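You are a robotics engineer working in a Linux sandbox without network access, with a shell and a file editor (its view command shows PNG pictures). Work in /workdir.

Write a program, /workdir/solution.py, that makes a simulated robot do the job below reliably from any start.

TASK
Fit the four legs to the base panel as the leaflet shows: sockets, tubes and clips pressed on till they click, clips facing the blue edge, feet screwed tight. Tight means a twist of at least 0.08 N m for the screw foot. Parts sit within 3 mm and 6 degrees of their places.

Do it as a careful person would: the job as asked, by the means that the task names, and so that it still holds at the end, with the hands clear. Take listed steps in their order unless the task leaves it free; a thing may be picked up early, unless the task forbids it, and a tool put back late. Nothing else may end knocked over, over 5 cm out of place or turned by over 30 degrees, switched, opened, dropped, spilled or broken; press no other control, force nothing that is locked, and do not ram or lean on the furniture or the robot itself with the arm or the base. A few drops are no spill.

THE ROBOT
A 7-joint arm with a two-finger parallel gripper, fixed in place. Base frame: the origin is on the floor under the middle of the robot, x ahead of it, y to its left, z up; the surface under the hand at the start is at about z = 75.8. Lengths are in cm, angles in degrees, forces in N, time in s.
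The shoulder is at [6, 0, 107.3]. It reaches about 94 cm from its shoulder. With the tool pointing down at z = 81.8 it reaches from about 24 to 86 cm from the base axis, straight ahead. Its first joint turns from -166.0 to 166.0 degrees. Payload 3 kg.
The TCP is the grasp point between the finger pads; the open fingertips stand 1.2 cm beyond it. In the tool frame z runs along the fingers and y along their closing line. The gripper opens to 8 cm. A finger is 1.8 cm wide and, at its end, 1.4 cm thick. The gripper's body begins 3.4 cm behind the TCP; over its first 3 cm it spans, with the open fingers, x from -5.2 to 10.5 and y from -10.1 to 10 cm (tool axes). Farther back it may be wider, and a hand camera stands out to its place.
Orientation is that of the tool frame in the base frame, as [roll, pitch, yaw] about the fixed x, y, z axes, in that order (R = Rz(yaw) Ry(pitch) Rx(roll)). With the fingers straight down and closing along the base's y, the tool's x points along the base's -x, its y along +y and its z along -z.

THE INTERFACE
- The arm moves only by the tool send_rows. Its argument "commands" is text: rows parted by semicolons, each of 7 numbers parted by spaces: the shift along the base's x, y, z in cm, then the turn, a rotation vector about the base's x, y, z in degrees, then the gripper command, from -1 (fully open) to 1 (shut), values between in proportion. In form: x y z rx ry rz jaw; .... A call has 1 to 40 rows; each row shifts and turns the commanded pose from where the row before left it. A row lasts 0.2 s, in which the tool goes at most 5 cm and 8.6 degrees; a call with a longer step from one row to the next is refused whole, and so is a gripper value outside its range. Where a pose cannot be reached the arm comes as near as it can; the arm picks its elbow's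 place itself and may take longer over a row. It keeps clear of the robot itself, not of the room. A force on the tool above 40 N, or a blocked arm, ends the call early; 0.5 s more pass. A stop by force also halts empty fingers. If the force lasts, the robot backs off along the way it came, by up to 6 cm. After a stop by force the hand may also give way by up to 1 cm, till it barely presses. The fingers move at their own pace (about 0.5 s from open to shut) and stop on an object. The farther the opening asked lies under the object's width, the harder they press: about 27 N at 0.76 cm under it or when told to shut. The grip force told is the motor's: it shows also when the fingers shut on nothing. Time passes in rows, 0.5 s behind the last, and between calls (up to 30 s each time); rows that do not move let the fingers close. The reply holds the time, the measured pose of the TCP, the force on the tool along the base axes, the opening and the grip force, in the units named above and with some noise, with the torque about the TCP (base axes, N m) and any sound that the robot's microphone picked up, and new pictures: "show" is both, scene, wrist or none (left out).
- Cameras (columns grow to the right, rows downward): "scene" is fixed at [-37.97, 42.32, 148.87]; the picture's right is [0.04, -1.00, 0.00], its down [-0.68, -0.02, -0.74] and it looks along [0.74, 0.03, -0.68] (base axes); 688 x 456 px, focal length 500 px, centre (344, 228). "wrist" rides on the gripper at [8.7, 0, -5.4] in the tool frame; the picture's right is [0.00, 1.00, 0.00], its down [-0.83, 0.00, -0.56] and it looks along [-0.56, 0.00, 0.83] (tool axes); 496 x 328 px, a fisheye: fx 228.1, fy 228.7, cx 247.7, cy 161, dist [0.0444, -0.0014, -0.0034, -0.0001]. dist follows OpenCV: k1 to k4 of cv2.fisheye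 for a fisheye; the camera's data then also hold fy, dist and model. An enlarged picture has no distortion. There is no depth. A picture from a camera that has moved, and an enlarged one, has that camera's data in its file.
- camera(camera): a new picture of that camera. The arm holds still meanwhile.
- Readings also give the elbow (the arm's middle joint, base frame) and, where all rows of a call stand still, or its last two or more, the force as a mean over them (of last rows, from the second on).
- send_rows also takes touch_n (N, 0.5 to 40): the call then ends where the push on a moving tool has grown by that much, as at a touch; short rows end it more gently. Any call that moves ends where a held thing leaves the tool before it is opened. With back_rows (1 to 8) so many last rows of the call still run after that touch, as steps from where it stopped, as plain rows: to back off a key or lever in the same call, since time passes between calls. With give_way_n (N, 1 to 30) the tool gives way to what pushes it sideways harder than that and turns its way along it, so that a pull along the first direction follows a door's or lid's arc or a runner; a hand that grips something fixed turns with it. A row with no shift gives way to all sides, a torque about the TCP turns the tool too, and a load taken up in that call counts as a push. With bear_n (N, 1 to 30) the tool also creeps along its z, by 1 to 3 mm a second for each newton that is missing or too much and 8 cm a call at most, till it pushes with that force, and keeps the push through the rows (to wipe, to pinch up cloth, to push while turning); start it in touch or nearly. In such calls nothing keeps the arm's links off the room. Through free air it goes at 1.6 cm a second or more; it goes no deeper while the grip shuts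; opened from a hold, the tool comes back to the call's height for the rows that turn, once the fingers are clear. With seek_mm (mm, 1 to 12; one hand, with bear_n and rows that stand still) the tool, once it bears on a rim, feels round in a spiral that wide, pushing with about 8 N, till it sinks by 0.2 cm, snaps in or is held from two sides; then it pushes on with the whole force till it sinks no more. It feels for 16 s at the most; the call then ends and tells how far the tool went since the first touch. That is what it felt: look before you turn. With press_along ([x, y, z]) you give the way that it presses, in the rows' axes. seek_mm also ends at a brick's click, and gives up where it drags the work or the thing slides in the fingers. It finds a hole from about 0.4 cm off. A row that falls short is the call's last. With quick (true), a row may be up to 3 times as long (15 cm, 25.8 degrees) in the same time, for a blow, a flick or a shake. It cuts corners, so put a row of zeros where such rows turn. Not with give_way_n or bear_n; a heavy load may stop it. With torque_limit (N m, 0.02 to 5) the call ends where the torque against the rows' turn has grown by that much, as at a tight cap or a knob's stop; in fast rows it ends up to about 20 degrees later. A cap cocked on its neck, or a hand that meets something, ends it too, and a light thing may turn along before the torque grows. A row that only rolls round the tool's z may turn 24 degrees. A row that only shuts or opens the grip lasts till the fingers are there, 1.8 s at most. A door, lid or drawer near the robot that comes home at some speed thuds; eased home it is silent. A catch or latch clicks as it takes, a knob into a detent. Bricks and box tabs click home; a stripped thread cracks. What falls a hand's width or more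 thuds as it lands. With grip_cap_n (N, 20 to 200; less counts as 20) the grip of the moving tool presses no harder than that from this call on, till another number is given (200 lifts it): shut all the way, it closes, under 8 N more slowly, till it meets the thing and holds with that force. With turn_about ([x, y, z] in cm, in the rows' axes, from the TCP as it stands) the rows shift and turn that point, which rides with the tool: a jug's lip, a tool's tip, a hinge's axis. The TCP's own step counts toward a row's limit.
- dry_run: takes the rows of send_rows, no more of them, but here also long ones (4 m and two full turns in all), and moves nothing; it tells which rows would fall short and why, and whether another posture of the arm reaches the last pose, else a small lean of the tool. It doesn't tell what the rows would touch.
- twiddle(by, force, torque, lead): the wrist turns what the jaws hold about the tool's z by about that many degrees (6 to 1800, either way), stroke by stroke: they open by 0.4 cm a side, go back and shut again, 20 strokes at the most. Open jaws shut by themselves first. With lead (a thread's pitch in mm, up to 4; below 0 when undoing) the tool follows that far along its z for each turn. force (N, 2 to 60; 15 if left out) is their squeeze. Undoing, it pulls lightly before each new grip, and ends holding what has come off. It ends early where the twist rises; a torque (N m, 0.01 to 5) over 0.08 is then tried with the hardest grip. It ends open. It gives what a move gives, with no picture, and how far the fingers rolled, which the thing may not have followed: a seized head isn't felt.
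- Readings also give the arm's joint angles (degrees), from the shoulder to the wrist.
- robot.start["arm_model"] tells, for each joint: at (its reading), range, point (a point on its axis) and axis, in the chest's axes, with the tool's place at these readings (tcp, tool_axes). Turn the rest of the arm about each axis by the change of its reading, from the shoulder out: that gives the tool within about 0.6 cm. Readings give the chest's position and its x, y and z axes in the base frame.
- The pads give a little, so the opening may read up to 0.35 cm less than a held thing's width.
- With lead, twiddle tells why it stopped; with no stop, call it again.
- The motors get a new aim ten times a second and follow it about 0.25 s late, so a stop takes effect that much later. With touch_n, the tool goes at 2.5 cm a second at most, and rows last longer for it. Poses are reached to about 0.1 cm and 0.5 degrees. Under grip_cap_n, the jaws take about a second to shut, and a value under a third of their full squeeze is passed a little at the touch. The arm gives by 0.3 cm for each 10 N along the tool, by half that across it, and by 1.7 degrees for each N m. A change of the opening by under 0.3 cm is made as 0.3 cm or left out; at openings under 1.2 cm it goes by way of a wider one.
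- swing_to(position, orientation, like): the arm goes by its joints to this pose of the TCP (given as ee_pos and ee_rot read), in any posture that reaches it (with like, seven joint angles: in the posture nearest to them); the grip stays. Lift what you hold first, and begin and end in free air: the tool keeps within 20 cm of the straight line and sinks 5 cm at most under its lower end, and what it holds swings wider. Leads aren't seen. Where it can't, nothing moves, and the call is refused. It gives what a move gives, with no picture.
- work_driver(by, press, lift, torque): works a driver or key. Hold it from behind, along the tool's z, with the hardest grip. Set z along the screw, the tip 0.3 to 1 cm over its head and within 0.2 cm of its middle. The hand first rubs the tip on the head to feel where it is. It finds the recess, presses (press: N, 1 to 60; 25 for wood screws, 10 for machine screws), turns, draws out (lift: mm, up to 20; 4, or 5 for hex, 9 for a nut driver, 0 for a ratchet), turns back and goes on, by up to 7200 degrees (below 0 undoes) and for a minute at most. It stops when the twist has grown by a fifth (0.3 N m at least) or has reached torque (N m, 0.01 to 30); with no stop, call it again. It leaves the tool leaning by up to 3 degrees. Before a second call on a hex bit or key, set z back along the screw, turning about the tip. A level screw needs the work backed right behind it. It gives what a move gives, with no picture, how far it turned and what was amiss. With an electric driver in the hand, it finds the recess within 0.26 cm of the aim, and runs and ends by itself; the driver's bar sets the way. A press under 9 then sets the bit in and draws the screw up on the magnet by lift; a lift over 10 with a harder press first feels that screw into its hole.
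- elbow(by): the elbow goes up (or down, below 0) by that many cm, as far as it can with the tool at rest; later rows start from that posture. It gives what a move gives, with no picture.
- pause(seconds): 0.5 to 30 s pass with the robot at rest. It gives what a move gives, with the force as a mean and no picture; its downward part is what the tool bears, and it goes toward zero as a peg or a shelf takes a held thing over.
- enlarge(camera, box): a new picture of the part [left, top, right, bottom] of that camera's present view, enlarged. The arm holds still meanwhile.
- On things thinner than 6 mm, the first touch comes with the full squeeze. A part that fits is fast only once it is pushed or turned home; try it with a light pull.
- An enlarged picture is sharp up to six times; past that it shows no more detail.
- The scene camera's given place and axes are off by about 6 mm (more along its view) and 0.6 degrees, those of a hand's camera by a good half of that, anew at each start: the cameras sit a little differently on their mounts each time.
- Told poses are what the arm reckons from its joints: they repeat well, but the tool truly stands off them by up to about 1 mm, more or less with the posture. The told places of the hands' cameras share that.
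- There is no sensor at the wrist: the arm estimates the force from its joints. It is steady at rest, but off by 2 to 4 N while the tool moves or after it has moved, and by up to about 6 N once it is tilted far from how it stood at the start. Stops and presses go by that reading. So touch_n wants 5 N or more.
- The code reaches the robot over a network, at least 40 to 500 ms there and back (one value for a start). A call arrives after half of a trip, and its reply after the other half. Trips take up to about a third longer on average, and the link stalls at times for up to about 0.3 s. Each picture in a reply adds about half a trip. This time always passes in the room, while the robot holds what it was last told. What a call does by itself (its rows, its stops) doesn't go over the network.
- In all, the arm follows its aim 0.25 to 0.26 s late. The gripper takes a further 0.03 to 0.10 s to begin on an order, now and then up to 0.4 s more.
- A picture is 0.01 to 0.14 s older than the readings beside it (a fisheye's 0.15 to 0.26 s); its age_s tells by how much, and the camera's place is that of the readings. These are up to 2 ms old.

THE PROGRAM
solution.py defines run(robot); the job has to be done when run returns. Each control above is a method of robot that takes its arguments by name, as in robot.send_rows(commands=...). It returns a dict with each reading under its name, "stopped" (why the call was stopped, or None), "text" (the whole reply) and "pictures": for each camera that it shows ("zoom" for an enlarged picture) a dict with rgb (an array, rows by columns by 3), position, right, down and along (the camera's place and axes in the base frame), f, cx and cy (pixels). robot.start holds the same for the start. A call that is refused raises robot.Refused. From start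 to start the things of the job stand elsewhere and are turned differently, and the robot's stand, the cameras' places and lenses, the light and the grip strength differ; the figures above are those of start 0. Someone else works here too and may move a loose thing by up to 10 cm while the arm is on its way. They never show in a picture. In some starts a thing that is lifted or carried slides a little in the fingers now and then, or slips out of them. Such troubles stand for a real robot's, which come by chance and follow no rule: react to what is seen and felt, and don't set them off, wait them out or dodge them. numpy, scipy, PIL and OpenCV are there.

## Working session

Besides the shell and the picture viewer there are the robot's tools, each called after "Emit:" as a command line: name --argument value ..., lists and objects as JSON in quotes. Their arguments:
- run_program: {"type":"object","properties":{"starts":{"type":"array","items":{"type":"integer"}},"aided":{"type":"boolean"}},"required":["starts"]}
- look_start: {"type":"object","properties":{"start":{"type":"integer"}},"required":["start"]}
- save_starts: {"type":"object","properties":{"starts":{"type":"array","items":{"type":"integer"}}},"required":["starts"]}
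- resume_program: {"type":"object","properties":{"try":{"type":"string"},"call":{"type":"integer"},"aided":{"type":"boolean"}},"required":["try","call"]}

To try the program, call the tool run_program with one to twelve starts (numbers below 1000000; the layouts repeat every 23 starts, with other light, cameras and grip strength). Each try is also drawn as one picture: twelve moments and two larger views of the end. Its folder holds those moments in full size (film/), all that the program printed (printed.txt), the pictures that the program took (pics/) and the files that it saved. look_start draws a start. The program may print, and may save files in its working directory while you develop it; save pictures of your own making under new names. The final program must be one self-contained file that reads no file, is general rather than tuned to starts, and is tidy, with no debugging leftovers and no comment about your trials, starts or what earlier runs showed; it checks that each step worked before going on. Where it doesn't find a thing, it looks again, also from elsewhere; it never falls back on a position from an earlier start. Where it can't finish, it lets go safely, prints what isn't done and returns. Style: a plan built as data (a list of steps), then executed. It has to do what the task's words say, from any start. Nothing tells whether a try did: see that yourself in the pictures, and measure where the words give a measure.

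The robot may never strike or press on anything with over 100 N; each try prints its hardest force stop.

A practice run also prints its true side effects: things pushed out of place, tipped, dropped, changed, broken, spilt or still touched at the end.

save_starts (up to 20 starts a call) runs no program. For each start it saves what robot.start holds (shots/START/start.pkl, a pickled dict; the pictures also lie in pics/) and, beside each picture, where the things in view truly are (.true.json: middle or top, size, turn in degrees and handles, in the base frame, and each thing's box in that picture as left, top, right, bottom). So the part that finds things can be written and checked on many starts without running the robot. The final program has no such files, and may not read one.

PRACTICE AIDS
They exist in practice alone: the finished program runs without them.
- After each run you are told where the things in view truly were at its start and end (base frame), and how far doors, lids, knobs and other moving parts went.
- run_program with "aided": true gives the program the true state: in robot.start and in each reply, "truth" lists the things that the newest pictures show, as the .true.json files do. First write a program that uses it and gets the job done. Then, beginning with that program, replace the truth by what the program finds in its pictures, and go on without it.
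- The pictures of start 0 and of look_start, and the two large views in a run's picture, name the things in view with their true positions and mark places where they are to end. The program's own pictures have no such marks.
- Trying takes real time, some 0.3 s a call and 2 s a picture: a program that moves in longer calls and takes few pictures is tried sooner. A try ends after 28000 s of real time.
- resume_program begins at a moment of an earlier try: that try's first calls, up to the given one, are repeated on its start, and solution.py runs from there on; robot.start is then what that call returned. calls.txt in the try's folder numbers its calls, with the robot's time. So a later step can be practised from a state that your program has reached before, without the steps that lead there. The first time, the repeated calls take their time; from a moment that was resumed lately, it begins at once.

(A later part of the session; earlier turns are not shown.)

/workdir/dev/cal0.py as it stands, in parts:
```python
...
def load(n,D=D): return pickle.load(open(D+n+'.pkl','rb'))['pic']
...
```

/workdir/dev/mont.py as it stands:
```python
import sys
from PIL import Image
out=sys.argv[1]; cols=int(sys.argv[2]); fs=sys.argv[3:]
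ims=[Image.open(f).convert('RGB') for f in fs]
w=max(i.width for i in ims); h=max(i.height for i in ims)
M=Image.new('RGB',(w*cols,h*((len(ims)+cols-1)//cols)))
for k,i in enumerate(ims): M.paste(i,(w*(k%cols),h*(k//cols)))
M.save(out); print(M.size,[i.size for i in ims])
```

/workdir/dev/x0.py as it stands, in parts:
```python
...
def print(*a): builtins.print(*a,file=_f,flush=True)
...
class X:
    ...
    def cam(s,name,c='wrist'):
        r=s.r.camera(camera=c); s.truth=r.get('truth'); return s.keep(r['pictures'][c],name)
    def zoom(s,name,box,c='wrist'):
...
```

```bash
cd /workdir; cd $(dev/last); cut -c1-250 log.txt | tail -n +6;  python3 ../../dev/mont.py /tmp/a.png 3 sc_pick.png held.png over.png sc_over.png after2.png; tail -3 calls.txt
```

```text
go t 10.1 p [33.03, 40.15, 79.39] r [-180.0, 0.2, -135.1] F [-0.1, 0.2, -0.6] w 4.11 27.1 
touch t 12.2 p [33.06, 40.2, 78.56] r [-180.0, 0.2, -135.0] F [-0.8, 0.2, 0.2] w 4.11 27.4 stopped in row 7: the force on the tool changed by as much as was asked
[ 0.01  0.05 -0.44]
go t 13.2 p [33.06, 40.2, 78.56] r [-180.0, 0.2, -135.0] F [-1.1, -0.7, 3.3] w 4.11 27.1 
[ 0.01  0.05 -0.44]
go t 14.2 p [33.06, 40.2, 78.56] r [-180.0, 0.2, -135.0] F [-2.1, -2.0, 8.2] w 4.11 26.5 
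[ 0.01  0.05 -0.44]
go t 15.2 p [33.04, 40.21, 78.5] r [-180.0, 0.1, -135.0] F [-2.6, -2.8, 11.9] w 4.11 27.1 
[-0.01  0.06 -0.5 ]
go t 16.3 p [33.06, 40.21, 78.42] r [-180.0, 0.1, -135.1] F [-3.2, -4.1, 15.4] w 4.11 26.4 
[ 0.01  0.06 -0.58]
go t 17.3 p [33.06, 40.21, 78.29] r [-180.0, 0.1, -135.1] F [-3.8, -4.7, 17.0] w 4.11 26.7 
[ 0.01  0.06 -0.71]
go t 18.3 p [33.05, 40.2, 78.1] r [-180.0, 0.1, -135.1] F [-3.8, -5.3, 16.9] w 4.11 27.2 
[-0.    0.05 -0.9 ]
go t 19.3 p [33.07, 40.19, 78.02] r [179.9, 0.3, -135.1] F [-3.7, -6.4, 20.1] w 4.11 26.4 heard: snap
[ 0.02  0.04 -0.98]
go t 20.3 p [33.08, 40.17, 77.98] r [179.7, 0.5, -135.2] F [-4.1, -8.2, 24.4] w 4.11 26.9 
[ 0.03  0.02 -1.02]
go t 21.3 p [33.09, 40.16, 77.95] r [179.8, 0.6, -135.2] F [-4.9, -8.8, 27.6] w 4.11 26.8 
[ 0.04  0.01 -1.05]
go t 22.3 p [33.09, 40.16, 77.95] r [179.8, 0.4, -135.2] F [0.4, 0.6, -2.1] w 4.11 26.6 
go t 23.5 p [33.09, 40.16, 77.95] r [179.9, 0.2, -135.2] F [2.5, 3.2, -12.4] w 4.11 26.8 
grip t 25.4 p [33.09, 40.17, 77.96] r [179.9, 0.2, -135.2] F [0.6, 0.1, 0.6] w 6.49 0.1 
go t 26.8 p [33.09, 40.15, 86.39] r [179.9, 0.2, -135.2] F [0.8, 0.2, 0.9] w 6.49 0.1 
go t 29.8 p [19.96, 54.92, 95.12] r [-179.9, -0.5, -59.9] F [0.5, 0.1, 0.6] w 6.49 0.0 
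go t 33.6 p [9.62, 61.25, 85.57] r [179.9, -42.4, 42.0] F [2.7, 1.2, 0.2] w 6.49 0.0 
go t 35.0 p [11.6, 63.03, 78.61] r [179.9, -42.4, 41.9] F [2.0, 1.1, 1.3] w 5.2 0.1 
go t 36.7 p [13.63, 64.74, 75.64] r [179.1, -42.0, 42.1] F [2.3, 2.3, 0.0] w 5.2 0.0 stops so far: 1, the hardest at 40 N|stopped in row 6: the force on the tool passed its limit at 40 N (the readings are from after the stop)
grip t 38.5 p [13.6, 64.75, 75.67] r [179.3, -42.1, 42.1] F [2.3, 2.3, 0.0] w 3.09 27.0 stops so far: 1, the hardest at 40 N
go t 40.4 p [13.55, 64.68, 90.68] r [179.3, -42.0, 42.1] F [1.9, 1.7, -0.3] w 3.09 26.8 stops so far: 1, the hardest at 40 N
[[ 0.5   0.67 -0.55]
 [ 0.45 -0.74 -0.5 ]
 [-0.74 -0.   -0.67]]
go t 42.5 p [24.9, 48.04, 100.03] r [-179.4, -0.1, 42.0] F [-0.3, 1.3, -0.3] w 3.09 27.3 stops so far: 1, the hardest at 40 N
go t 44.7 p [24.97, 47.94, 99.97] r [-179.7, 0.0, -17.9] F [0.7, 0.9, 0.2] w 3.09 26.6 stops so far: 1, the hardest at 40 N
go t 46.9 p [24.94, 47.96, 99.98] r [-179.8, -0.1, -77.7] F [0.5, -0.2, 0.4] w 3.09 27.0 stops so far: 1, the hardest at 40 N
go t 49.1 p [24.88, 48.01, 100.02] r [-179.7, -0.2, -137.9] F [0.6, -0.2, 0.1] w 3.09 27.1 stops so far: 1, the hardest at 40 N
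go t 52.6 p [32.9, 40.1, 92.08] r [-178.8, 46.1, -138.0] F [1.9, 1.1, -1.3] w 3.09 26.9 stops so far: 1, the hardest at 40 N
go t 53.4 p [32.9, 40.1, 92.08] r [-178.8, 46.1, -138.0] F [1.9, 1.1, -1.3] w 3.09 26.6 out of reach, approached as far as the arm can: row 1 (row 1: joint 6 at its end (1 is at the shoulder); short by 3.6 cm and 2.0 degrees)|stops so far: 1, the har
touch t 55.5 p [32.79, 40.11, 91.47] r [-178.7, 46.1, -138.0] F [1.6, 1.1, -1.0] w 3.09 27.4 out of reach, approached as far as the arm can: row 4 (row 4: joint 6 at its end (1 is at the shoulder); short by 0.4 cm and 0.0 degrees)|stops so far: 1, th
[-0.26 -0.04  3.62]
go t 56.5 p [32.78, 40.11, 91.26] r [-178.2, 45.8, -137.6] F [1.6, 1.1, -0.3] w 3.09 27.1 stops so far: 1, the hardest at 40 N
[-0.27 -0.04  3.41]
go t 57.6 p [32.8, 40.11, 91.25] r [-178.3, 45.8, -137.9] F [1.6, 0.7, -0.8] w 3.09 27.1 stops so far: 1, the hardest at 40 N
[-0.25 -0.04  3.4 ]
go t 58.5 p [32.8, 40.1, 91.25] r [-178.3, 45.8, -137.9] F [1.5, 0.7, -0.9] w 3.09 26.6 out of reach, approached as far as the arm can: row 1 (row 1: joint 6 at its end (1 is at the shoulder); short by 0.4 cm and 0.0 degrees)|stops so far: 1, the har
[-0.25 -0.05  3.4 ]
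go t 59.5 p [32.8, 40.09, 91.07] r [-178.3, 45.8, -137.9] F [1.4, 0.9, -1.4] w 3.09 27.6 stops so far: 1, the hardest at 40 N
[-0.25 -0.06  3.22]
go t 60.6 p [32.76, 40.07, 91.08] r [-178.3, 45.8, -137.9] F [2.8, 0.3, -1.0] w 3.09 27.1 stops so far: 1, the hardest at 40 N
[-0.29 -0.08  3.23]
go t 61.5 p [32.76, 40.08, 91.09] r [-178.3, 45.8, -137.9] F [2.8, 0.4, -1.0] w 3.09 26.8 out of reach, approached as far as the arm can: row 1 (row 1: joint 6 at its end (1 is at the shoulder); short by 0.4 cm and 0.0 degrees)|stops so far: 1, the h
[-0.29 -0.07  3.24]
go t 62.5 p [32.69, 40.14, 90.89] r [-178.2, 45.8, -138.2] F [1.6, 1.1, -0.5] w 3.09 26.9 stops so far: 1, the hardest at 40 N
[-0.36 -0.01  3.04]
go t 63.6 p [32.7, 40.04, 90.86] r [-177.7, 45.4, -137.9] F [2.2, 1.6, -0.4] w 3.09 26.9 stops so far: 1, the hardest at 40 N
[-0.35 -0.11  3.01]
go t 64.4 p [32.72, 40.08, 90.84] r [-177.7, 45.4, -137.9] F [2.4, 1.7, -0.6] w 3.09 26.9 out of reach, approached as far as the arm can: row 1 (row 1: joint 6 at its end (1 is at the shoulder); short by 0.4 cm and 0.0 degrees)|stops so far: 1, the h
[-0.33 -0.07  2.99]
go t 65.8 p [32.35, 40.0, 98.94] r [-177.7, 45.4, -137.9] F [2.5, 1.7, -1.0] w 3.09 26.7 stops so far: 1, the hardest at 40 N
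go t 67.0 p [32.37, 39.99, 99.38] r [-177.7, 45.4, -137.9] F [2.2, 0.5, -2.0] w 3.09 26.9 stops so far: 1, the hardest at 40 N
grip t 68.1 p [32.37, 40.0, 99.38] r [-177.7, 45.4, -137.9] F [2.1, 0.5, -1.4] w 5.98 0.0 heard: thud|stops so far: 1, the hardest at 40 N
go t 69.5 p [29.01, 37.03, 103.42] r [-177.7, 45.4, -137.9] F [1.6, 2.0, 0.6] w 5.98 0.1 stops so far: 1, the hardest at 40 N
(2064, 992) [(688, 456), (496, 496), (496, 496), (688, 456), (496, 496)]
50 68.1 s send_rows
51 69.5 s send_rows
52 69.6 s enlarge
```

View /tmp/a.png

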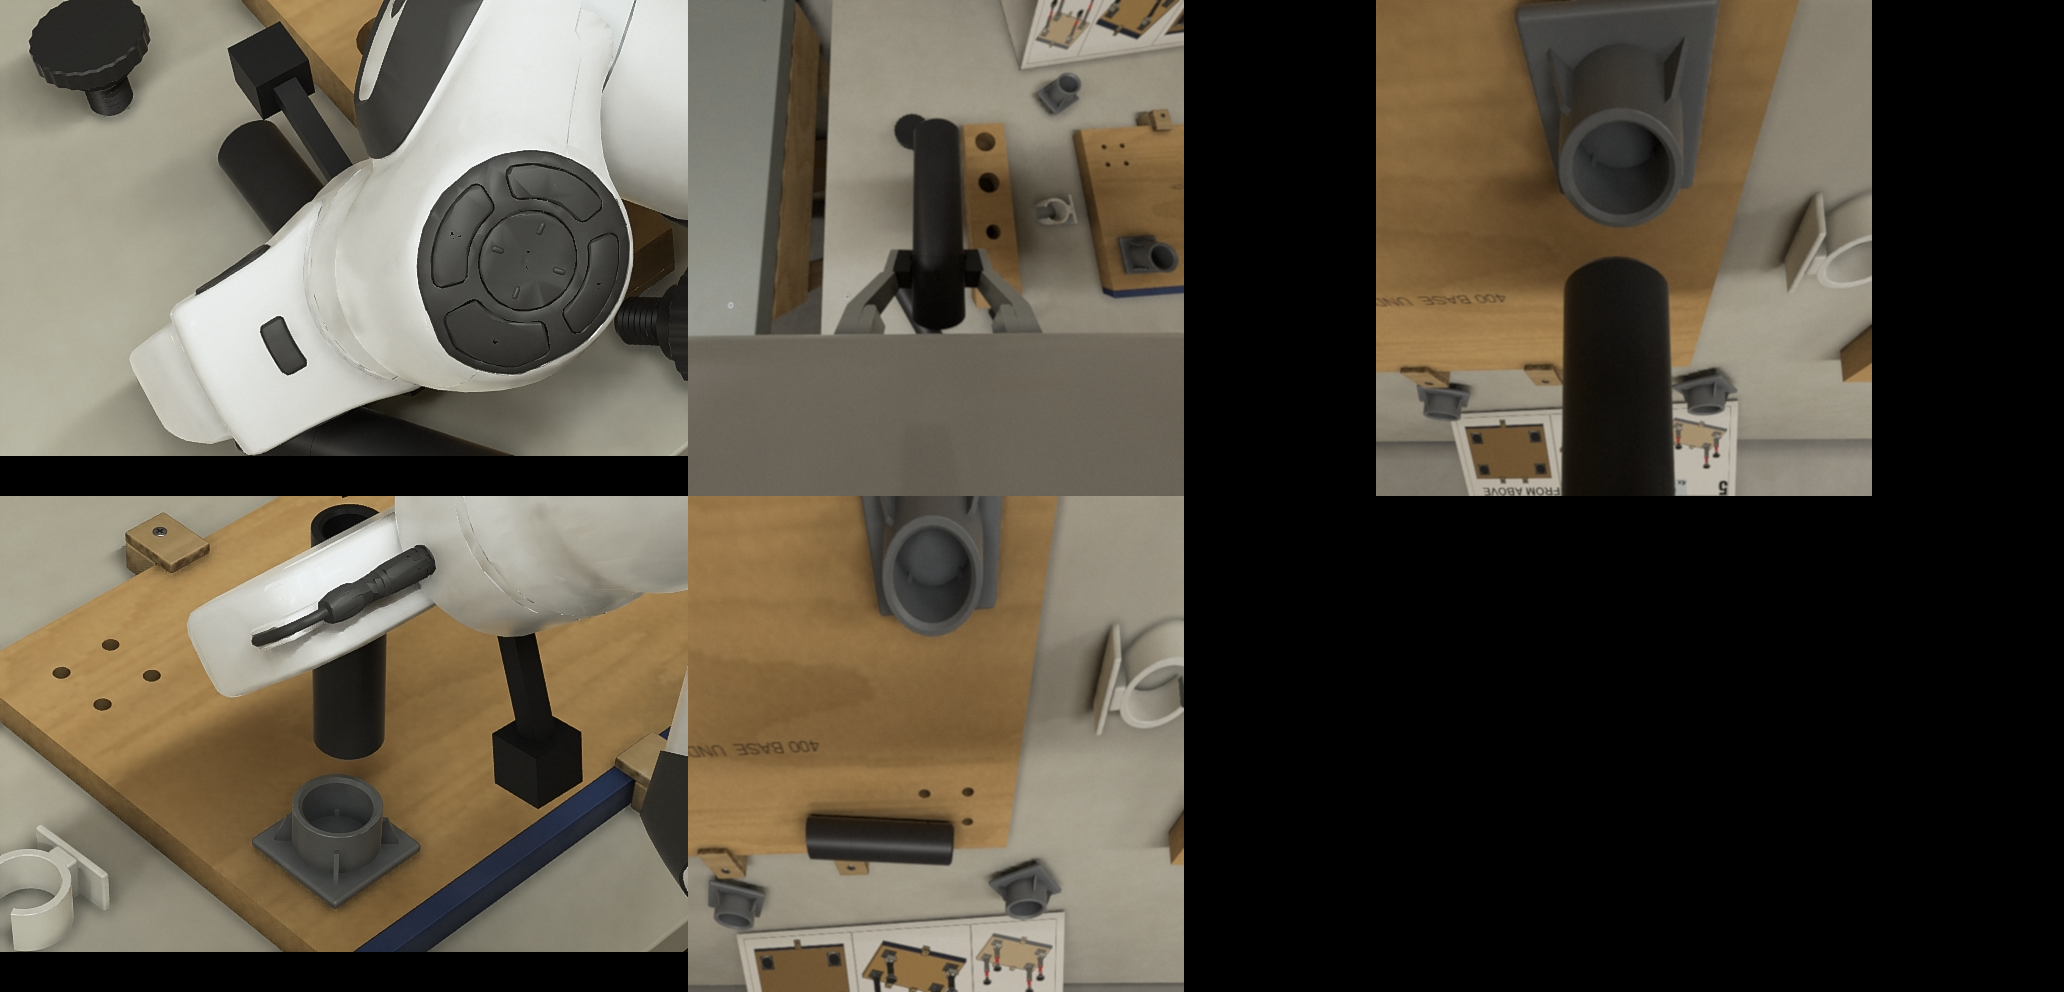

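```bash
mkdir -p /workdir/src; cd /workdir
cat > src/00_base.py <<'E'
"""Fits four legs (socket, tube, clip, screw foot) to a base panel.

The hand camera is calibrated on the panel's holes, the table is surveyed, and a list of steps is
worked off. Each step looks at its part, plans a grip, measures the part in the hand, fits it and
checks the result. Lengths are in cm, forces in N, angles in degrees; poses are 4 x 4 matrices.
"""
import itertools
import math
from dataclasses import dataclass, field

import cv2
import numpy as np
from scipy import ndimage
from scipy.optimize import least_squares
from scipy.spatial import cKDTree
from scipy.spatial.transform import Rotation

TABLE_Z = 74.0
PANEL_Z = 75.8
X, Y, Z = np.eye(3)

# Panel frame: origin on its top, amid the legs; x leads away from the blue edge.
LEG_PLACES = np.array([[8.2, 15.0, 0], [8.2, -15.0, 0], [-8.2, 15.0, 0], [-8.2, -15.0, 0]])
PEG_PLACES = np.array([[a, b, 0] for a in (-1.6, 1.6) for b in (-1.6, 1.6)])
HOLE_PLACES = (LEG_PLACES[:, None] + PEG_PLACES).reshape(-1, 3)


class Trouble(Exception):
    """An action did not work out; the step may be tried again."""


# ---------------------------------------------------------------- geometry

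def unit(v):
    v = np.asarray(v, float)
    return v / np.maximum(np.linalg.norm(v, axis=-1, keepdims=True), 1e-12)


def pose(position=(0, 0, 0), rotation=None):
    result = np.eye(4)
    result[:3, 3] = position
    if rotation is not None:
        result[:3, :3] = rotation
    return result


def shift(x=0.0, y=0.0, z=0.0):
    return pose((x, y, z))


def turn(axis, degrees):
    return pose(rotation=Rotation.from_rotvec(unit(axis) * math.radians(degrees)).as_matrix())


def twist(vector):
    """The pose for a shift and a rotation vector (radians)."""
    return pose(vector[:3], Rotation.from_rotvec(vector[3:6]).as_matrix())


def frame(position, z_axis, x_hint):
    z_axis = unit(z_axis)
    y_axis = unit(np.cross(z_axis, x_hint))
    return pose(position, np.column_stack([np.cross(y_axis, z_axis), y_axis, z_axis]))


def inverse(matrix):
    return np.linalg.inv(matrix)


def apply(matrix, points):
    return np.asarray(points, float) @ np.swapaxes(matrix[..., :3, :3], -1, -2) + (
        matrix[:3, 3] if matrix.ndim == 2 else matrix[..., None, :3, 3])


def moved(matrix, offset):
    result = np.array(matrix)
    result[..., :3, 3] += offset
    return result


def heading(degrees):
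    return np.array([math.cos(math.radians(degrees)), math.sin(math.radians(degrees)), 0.0])


def bearing(vector):
    return math.degrees(math.atan2(vector[1], vector[0]))


def angle_between(a, b):
    return np.degrees(np.arccos(np.clip(np.sum(unit(a) * unit(b), axis=-1), -1, 1)))


def difference(start, end):
    """Shift and rotation vector (degrees, base axes) that lead from one pose to another."""
    rotation = Rotation.from_matrix(end[:3, :3] @ start[:3, :3].T)
    return end[:3, 3] - start[:3, 3], np.degrees(rotation.as_rotvec())


E
cat > src/20_view.py <<'E'
# ---------------------------------------------------------------- pictures

class View:
    """One picture with its camera. `mount` corrects the told place of the camera."""

    def __init__(self, picture, mount=None, tool=None, opening=8.0):
        self.rgb = np.asarray(picture["rgb"])
        self.told = pose(picture["position"], np.column_stack(
            [picture["right"], picture["down"], picture["along"]]))
        self.focal = float(picture["f"])
        self.centre = np.array([picture["cx"], picture["cy"]], float) - 0.3
        self.tool, self.opening = tool, opening
        self.set_mount(np.eye(4) if mount is None else mount)
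        smooth = cv2.GaussianBlur(self.rgb.astype(np.float32), (0, 0), 0.8)
        self.log_rgb = np.log(smooth + 12.0)

    def set_mount(self, mount):
        self.camera = self.told @ mount
        self.eye = self.camera[:3, 3]

    def project(self, points):
        local = (points - self.eye) @ self.camera[:3, :3]
        return self.focal * local[..., :2] / np.maximum(local[..., 2:], 1e-3) + self.centre

    def depth(self, points):
        return (points - self.eye) @ self.camera[:3, 2]

    def on_level(self, pixels, z):
        """Where the rays through these pixels meet the level z."""
        flat = (np.atleast_2d(pixels) - self.centre) / self.focal
        rays = np.column_stack([flat, np.ones(len(flat))]) @ self.camera[:3, :3].T
        return self.eye + rays * ((z - self.eye[2]) / np.minimum(rays[:, 2], -1e-3))[:, None]

    def inside(self, pixels, border=3):
        rows, columns = self.rgb.shape[:2]
        return ((pixels > border) & (pixels < [columns - 1 - border, rows - 1 - border])).all(-1)


def sample(image, pixels):
    """Bilinear samples of an image at an array (rows, columns, 2) of places."""
    return cv2.remap(image, np.asarray(pixels, np.float32), None, cv2.INTER_LINEAR,
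                     borderMode=cv2.BORDER_REPLICATE)


class Grid:
    """A level map; its rows run along the x of `origin` and its columns along the y."""

    def __init__(self, origin, x_range, y_range, step):
        self.origin, self.step = origin, step
        self.xs, self.ys = np.arange(*x_range, step), np.arange(*y_range, step)
        self.local = np.stack(np.meshgrid(self.xs, self.ys, [0.0], indexing="ij"), -1)[:, :, 0]

    def points(self, z):
        points = apply(self.origin, self.local)
        points[..., 2] = z
        return points

    def place(self, row, column, z):
        return np.append(apply(self.origin, self.local[row, column])[:2], z)


def warmth(log_rgb):
    """High on wood, low on blue and whatever the brightness."""
    return log_rgb[..., 0] - log_rgb[..., 2]


def correlate(image, kernel):
    return cv2.filter2D(image.astype(np.float32), -1, kernel.astype(np.float32),
                        borderType=cv2.BORDER_CONSTANT)


def kernel_axes(radius, step, degrees=0.0):
    """Coordinates along and across a heading for the cells of a square kernel."""
    ticks = np.arange(-round(radius / step), round(radius / step) + 1) * step
    x, y = np.meshgrid(ticks, ticks, indexing="ij")
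    c, s, _ = heading(degrees)
    return c * x + s * y, c * y - s * x


def averaging(mask):
    return mask / max(mask.sum(), 1)


def guess_panel(view):
    """Rough pose of the panel, a wooden oblong with a blue edge, and how well it matches."""
    grid = Grid(np.eye(4), (-50, 110), (-100, 110), 0.5)
    points = grid.points(PANEL_Z)
    pixels = view.project(points)
    seen = view.inside(pixels) & (view.depth(points) > 5)
    colour = sample(view.log_rgb, pixels)
    reach = np.hypot(points[..., 0], points[..., 1])
    near = seen & (reach > 35) & (reach < 90)
    if near.sum() < 500:
        return None, 0.0
    tone, light = warmth(colour), colour.mean(-1)
    neutral = np.percentile(tone[near & (light > np.percentile(light[near], 60))], 30)
    wood = np.clip((tone - neutral - 0.2) / 0.2, 0, 1) * seen
    blue = np.clip((neutral - tone - 0.15) / 0.2, 0, 1) * seen
    best = (None, 0.0)
    for degrees in range(-180, 180, 4):
        u, v = kernel_axes(29, grid.step, degrees)
        top = (abs(u) < 13) & (abs(v) < 19.5)
        rim = (abs(u + 0.5) < 17.5) & (abs(v) < 23.5) & ((abs(u + 0.5) > 14.5) | (abs(v) > 21))
        edge = (abs(u + 14) < 1.0) & (abs(v) < 20)
        score = correlate(wood, averaging(top) - averaging(rim)) + correlate(blue, averaging(edge))
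        score[(reach < 30) | (reach > 90)] = 0
        row, column = np.unravel_index(score.argmax(), score.shape)
        if score[row, column] > best[1]:
            best = (pose(grid.place(row, column, PANEL_Z)) @ turn(Z, degrees), float(score[row, column]))
    return best


def dark_dots(view):
    """Middles (pixels) of the small dark spots on wood."""
    size = max(9, int(view.focal * 2.4 / (view.eye[2] - PANEL_Z)) | 1)
    around = cv2.medianBlur(view.rgb, size).astype(np.float32) + 1
    ratio = view.rgb[..., 0] / around[..., 0]
    spots = (ratio < 0.62) & (around[..., 0] > 1.3 * around[..., 2])
    count, labels, stats, _ = cv2.connectedComponentsWithStats(spots.astype(np.uint8))
    dots = []
    for label in range(1, count):
        if 4 < stats[label, cv2.CC_STAT_AREA] < 0.3 * size * size:
            rows, columns = np.nonzero(cv2.dilate((labels == label).astype(np.uint8), np.ones((3, 3))))
            weight = np.clip((0.85 - ratio[rows, columns]) / 0.3, 0, 1)
            dots.append([np.average(columns, weights=weight), np.average(rows, weights=weight)])
    return np.array(dots).reshape(-1, 2)


def match_holes(view, guess):
    """The panel pose near a guess that explains the most dark dots as holes, and their number."""
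    dots = view.on_level(dark_dots(view), PANEL_Z)
    if len(dots) < 6:
        return guess, 0
    tree = cKDTree(dots)
    best = (guess, 0.0)
    for degrees in np.arange(-12, 12.1, 1.0):
        turned = guess @ turn(Z, degrees)
        holes = apply(turned, HOLE_PLACES)
        offsets = (dots[:, None] - holes).reshape(-1, 3)
        offsets = offsets[np.linalg.norm(offsets, axis=1) < 8]
        if len(offsets):
            votes = np.clip(1.2 - tree.query(holes + offsets[:, None])[0] / 0.6, 0, 1).sum(1)
            if votes.max() > best[1]:
                best = (moved(turned, offsets[votes.argmax()]), votes.max())
    return best[0], int((tree.query(apply(best[0], HOLE_PLACES))[0] < 0.6).sum())


def calibrate(views, panel):
    """Camera mount and panel pose from the holes in several views, the residual and the count."""
    dots = [dark_dots(view) for view in views]
    state = np.zeros(10)

    def place(values):
        for view in views:
            view.set_mount(twist(values[:6]))
        return panel @ twist([*values[6:9], 0, 0, values[9]])

    def residuals(values, pairs):
        holes = apply(place(values), HOLE_PLACES)
        errors = [(view.project(holes[index]) - pixels).ravel() for view, index, pixels in pairs]
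        return np.concatenate(errors + [values[:3] * 0.3, values[3:6] * 15, values[8:9] * 2])

    for gate in (1.2, 0.5, 0.2):
        holes = apply(place(state), HOLE_PLACES)
        pairs = []
        for view, pixels in zip(views, dots):
            if len(pixels):
                distance, nearest = cKDTree(view.on_level(pixels, holes[0, 2])).query(holes)
                pairs.append((view, np.nonzero(distance < gate)[0], pixels[nearest[distance < gate]]))
        solution = least_squares(residuals, state, loss="soft_l1", f_scale=0.3, args=(pairs,))
        state = solution.x
    used = sum(len(index) >= 6 for _, index, _ in pairs)
    return twist(state[:6]), place(state), float(np.std(solution.fun)), used


E
cat > dev/t_panel.py <<'E'
import pickle,sys,time,json
exec(open('/workdir/src/00_base.py').read()); exec(open('/workdir/src/20_view.py').read())
ims=[]; out={}
for s in list(range(20))+[23,24,25,29,32,34,46,57]:
    d=pickle.load(open(f'/workdir/shots/{s}/start.pkl','rb')); v=View(d['pictures']['scene']); t=time.time()
    P,sc=guess_panel(v); print(s,P[:2,3].round(1),round(bearing(P[:3,0])),round(sc,2),round(time.time()-t,1),end=' | '); out[s]=P
    if s<20:
        g=Grid(P,(-32,60),(-85,85),0.4); im=sample(v.rgb,v.project(g.points(74.0)))[::-1,::-1].copy()
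        for u in (-20,0,20,40): cv2.line(im,(0,int((60-u)/.4)),(1000,int((60-u)/.4)),(255,0,0),1)
        for u in (-60,-20,20,60): cv2.line(im,(int((85-u)/.4),0),(int((85-u)/.4),1000),(255,0,0),1)
        cv2.putText(im,str(s),(5,20),0,.7,(255,255,0),2); ims.append(im)
pickle.dump(out,open('/workdir/dev/panel_guess.pkl','wb'))
cv2.imwrite('/tmp/a.png',np.vstack([np.hstack(ims[i:i+4]) for i in range(0,20,4)])[...,::-1])
E
python3 dev/t_panel.py
```

```text
0 [49.  35.5] 44 1.5 0.9 | 1 [49.   2.5] 0 1.37 0.9 | 2 [43.  34.5] 44 1.37 0.9 | 3 [55.   5.5] 0 1.74 0.9 | 4 [37.5 32.5] 48 1.49 0.9 | 5 [46.  39.5] 44 1.54 0.9 | 6 [38.  30.5] 44 1.29 0.9 | 7 [50.5 20.5] 0 1.56 0.9 | 8 [40. 46.] 44 1.44 0.9 | 9 [50.  11.5] 0 1.53 0.9 | 10 [43.5 35.5] 44 1.36 0.9 | 11 [55.  5.] 0 1.69 0.9 | 12 [36.  43.5] 44 1.45 0.9 | 13 [65.   5.5] 0 1.31 0.9 | 14 [48.5 29.5] 44 1.32 0.9 | 15 [62.  5.] 0 1.53 0.9 | 16 [55.5 10. ] 0 1.78 0.9 | 17 [57.   9.5] 0 1.62 0.9 | 18 [48.  5.] 0 1.54 0.8 | 19 [51. -5.] 0 1.38 0.8 | 23 [50.5 35.5] 44 1.33 0.8 | 24 [49.5  1.5] 0 1.61 0.8 | 25 [42.  34.5] 44 1.48 0.8 | 29 [39.5 32. ] 44 1.19 0.8 | 32 [50. 10.] 0 1.68 0.9 | 34 [53.5  7.5] 0 1.69 0.9 | 46 [50.  35.5] 44 1.23 0.8 | 57 [55.   5.5] 0 1.36 0.9 | 
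```

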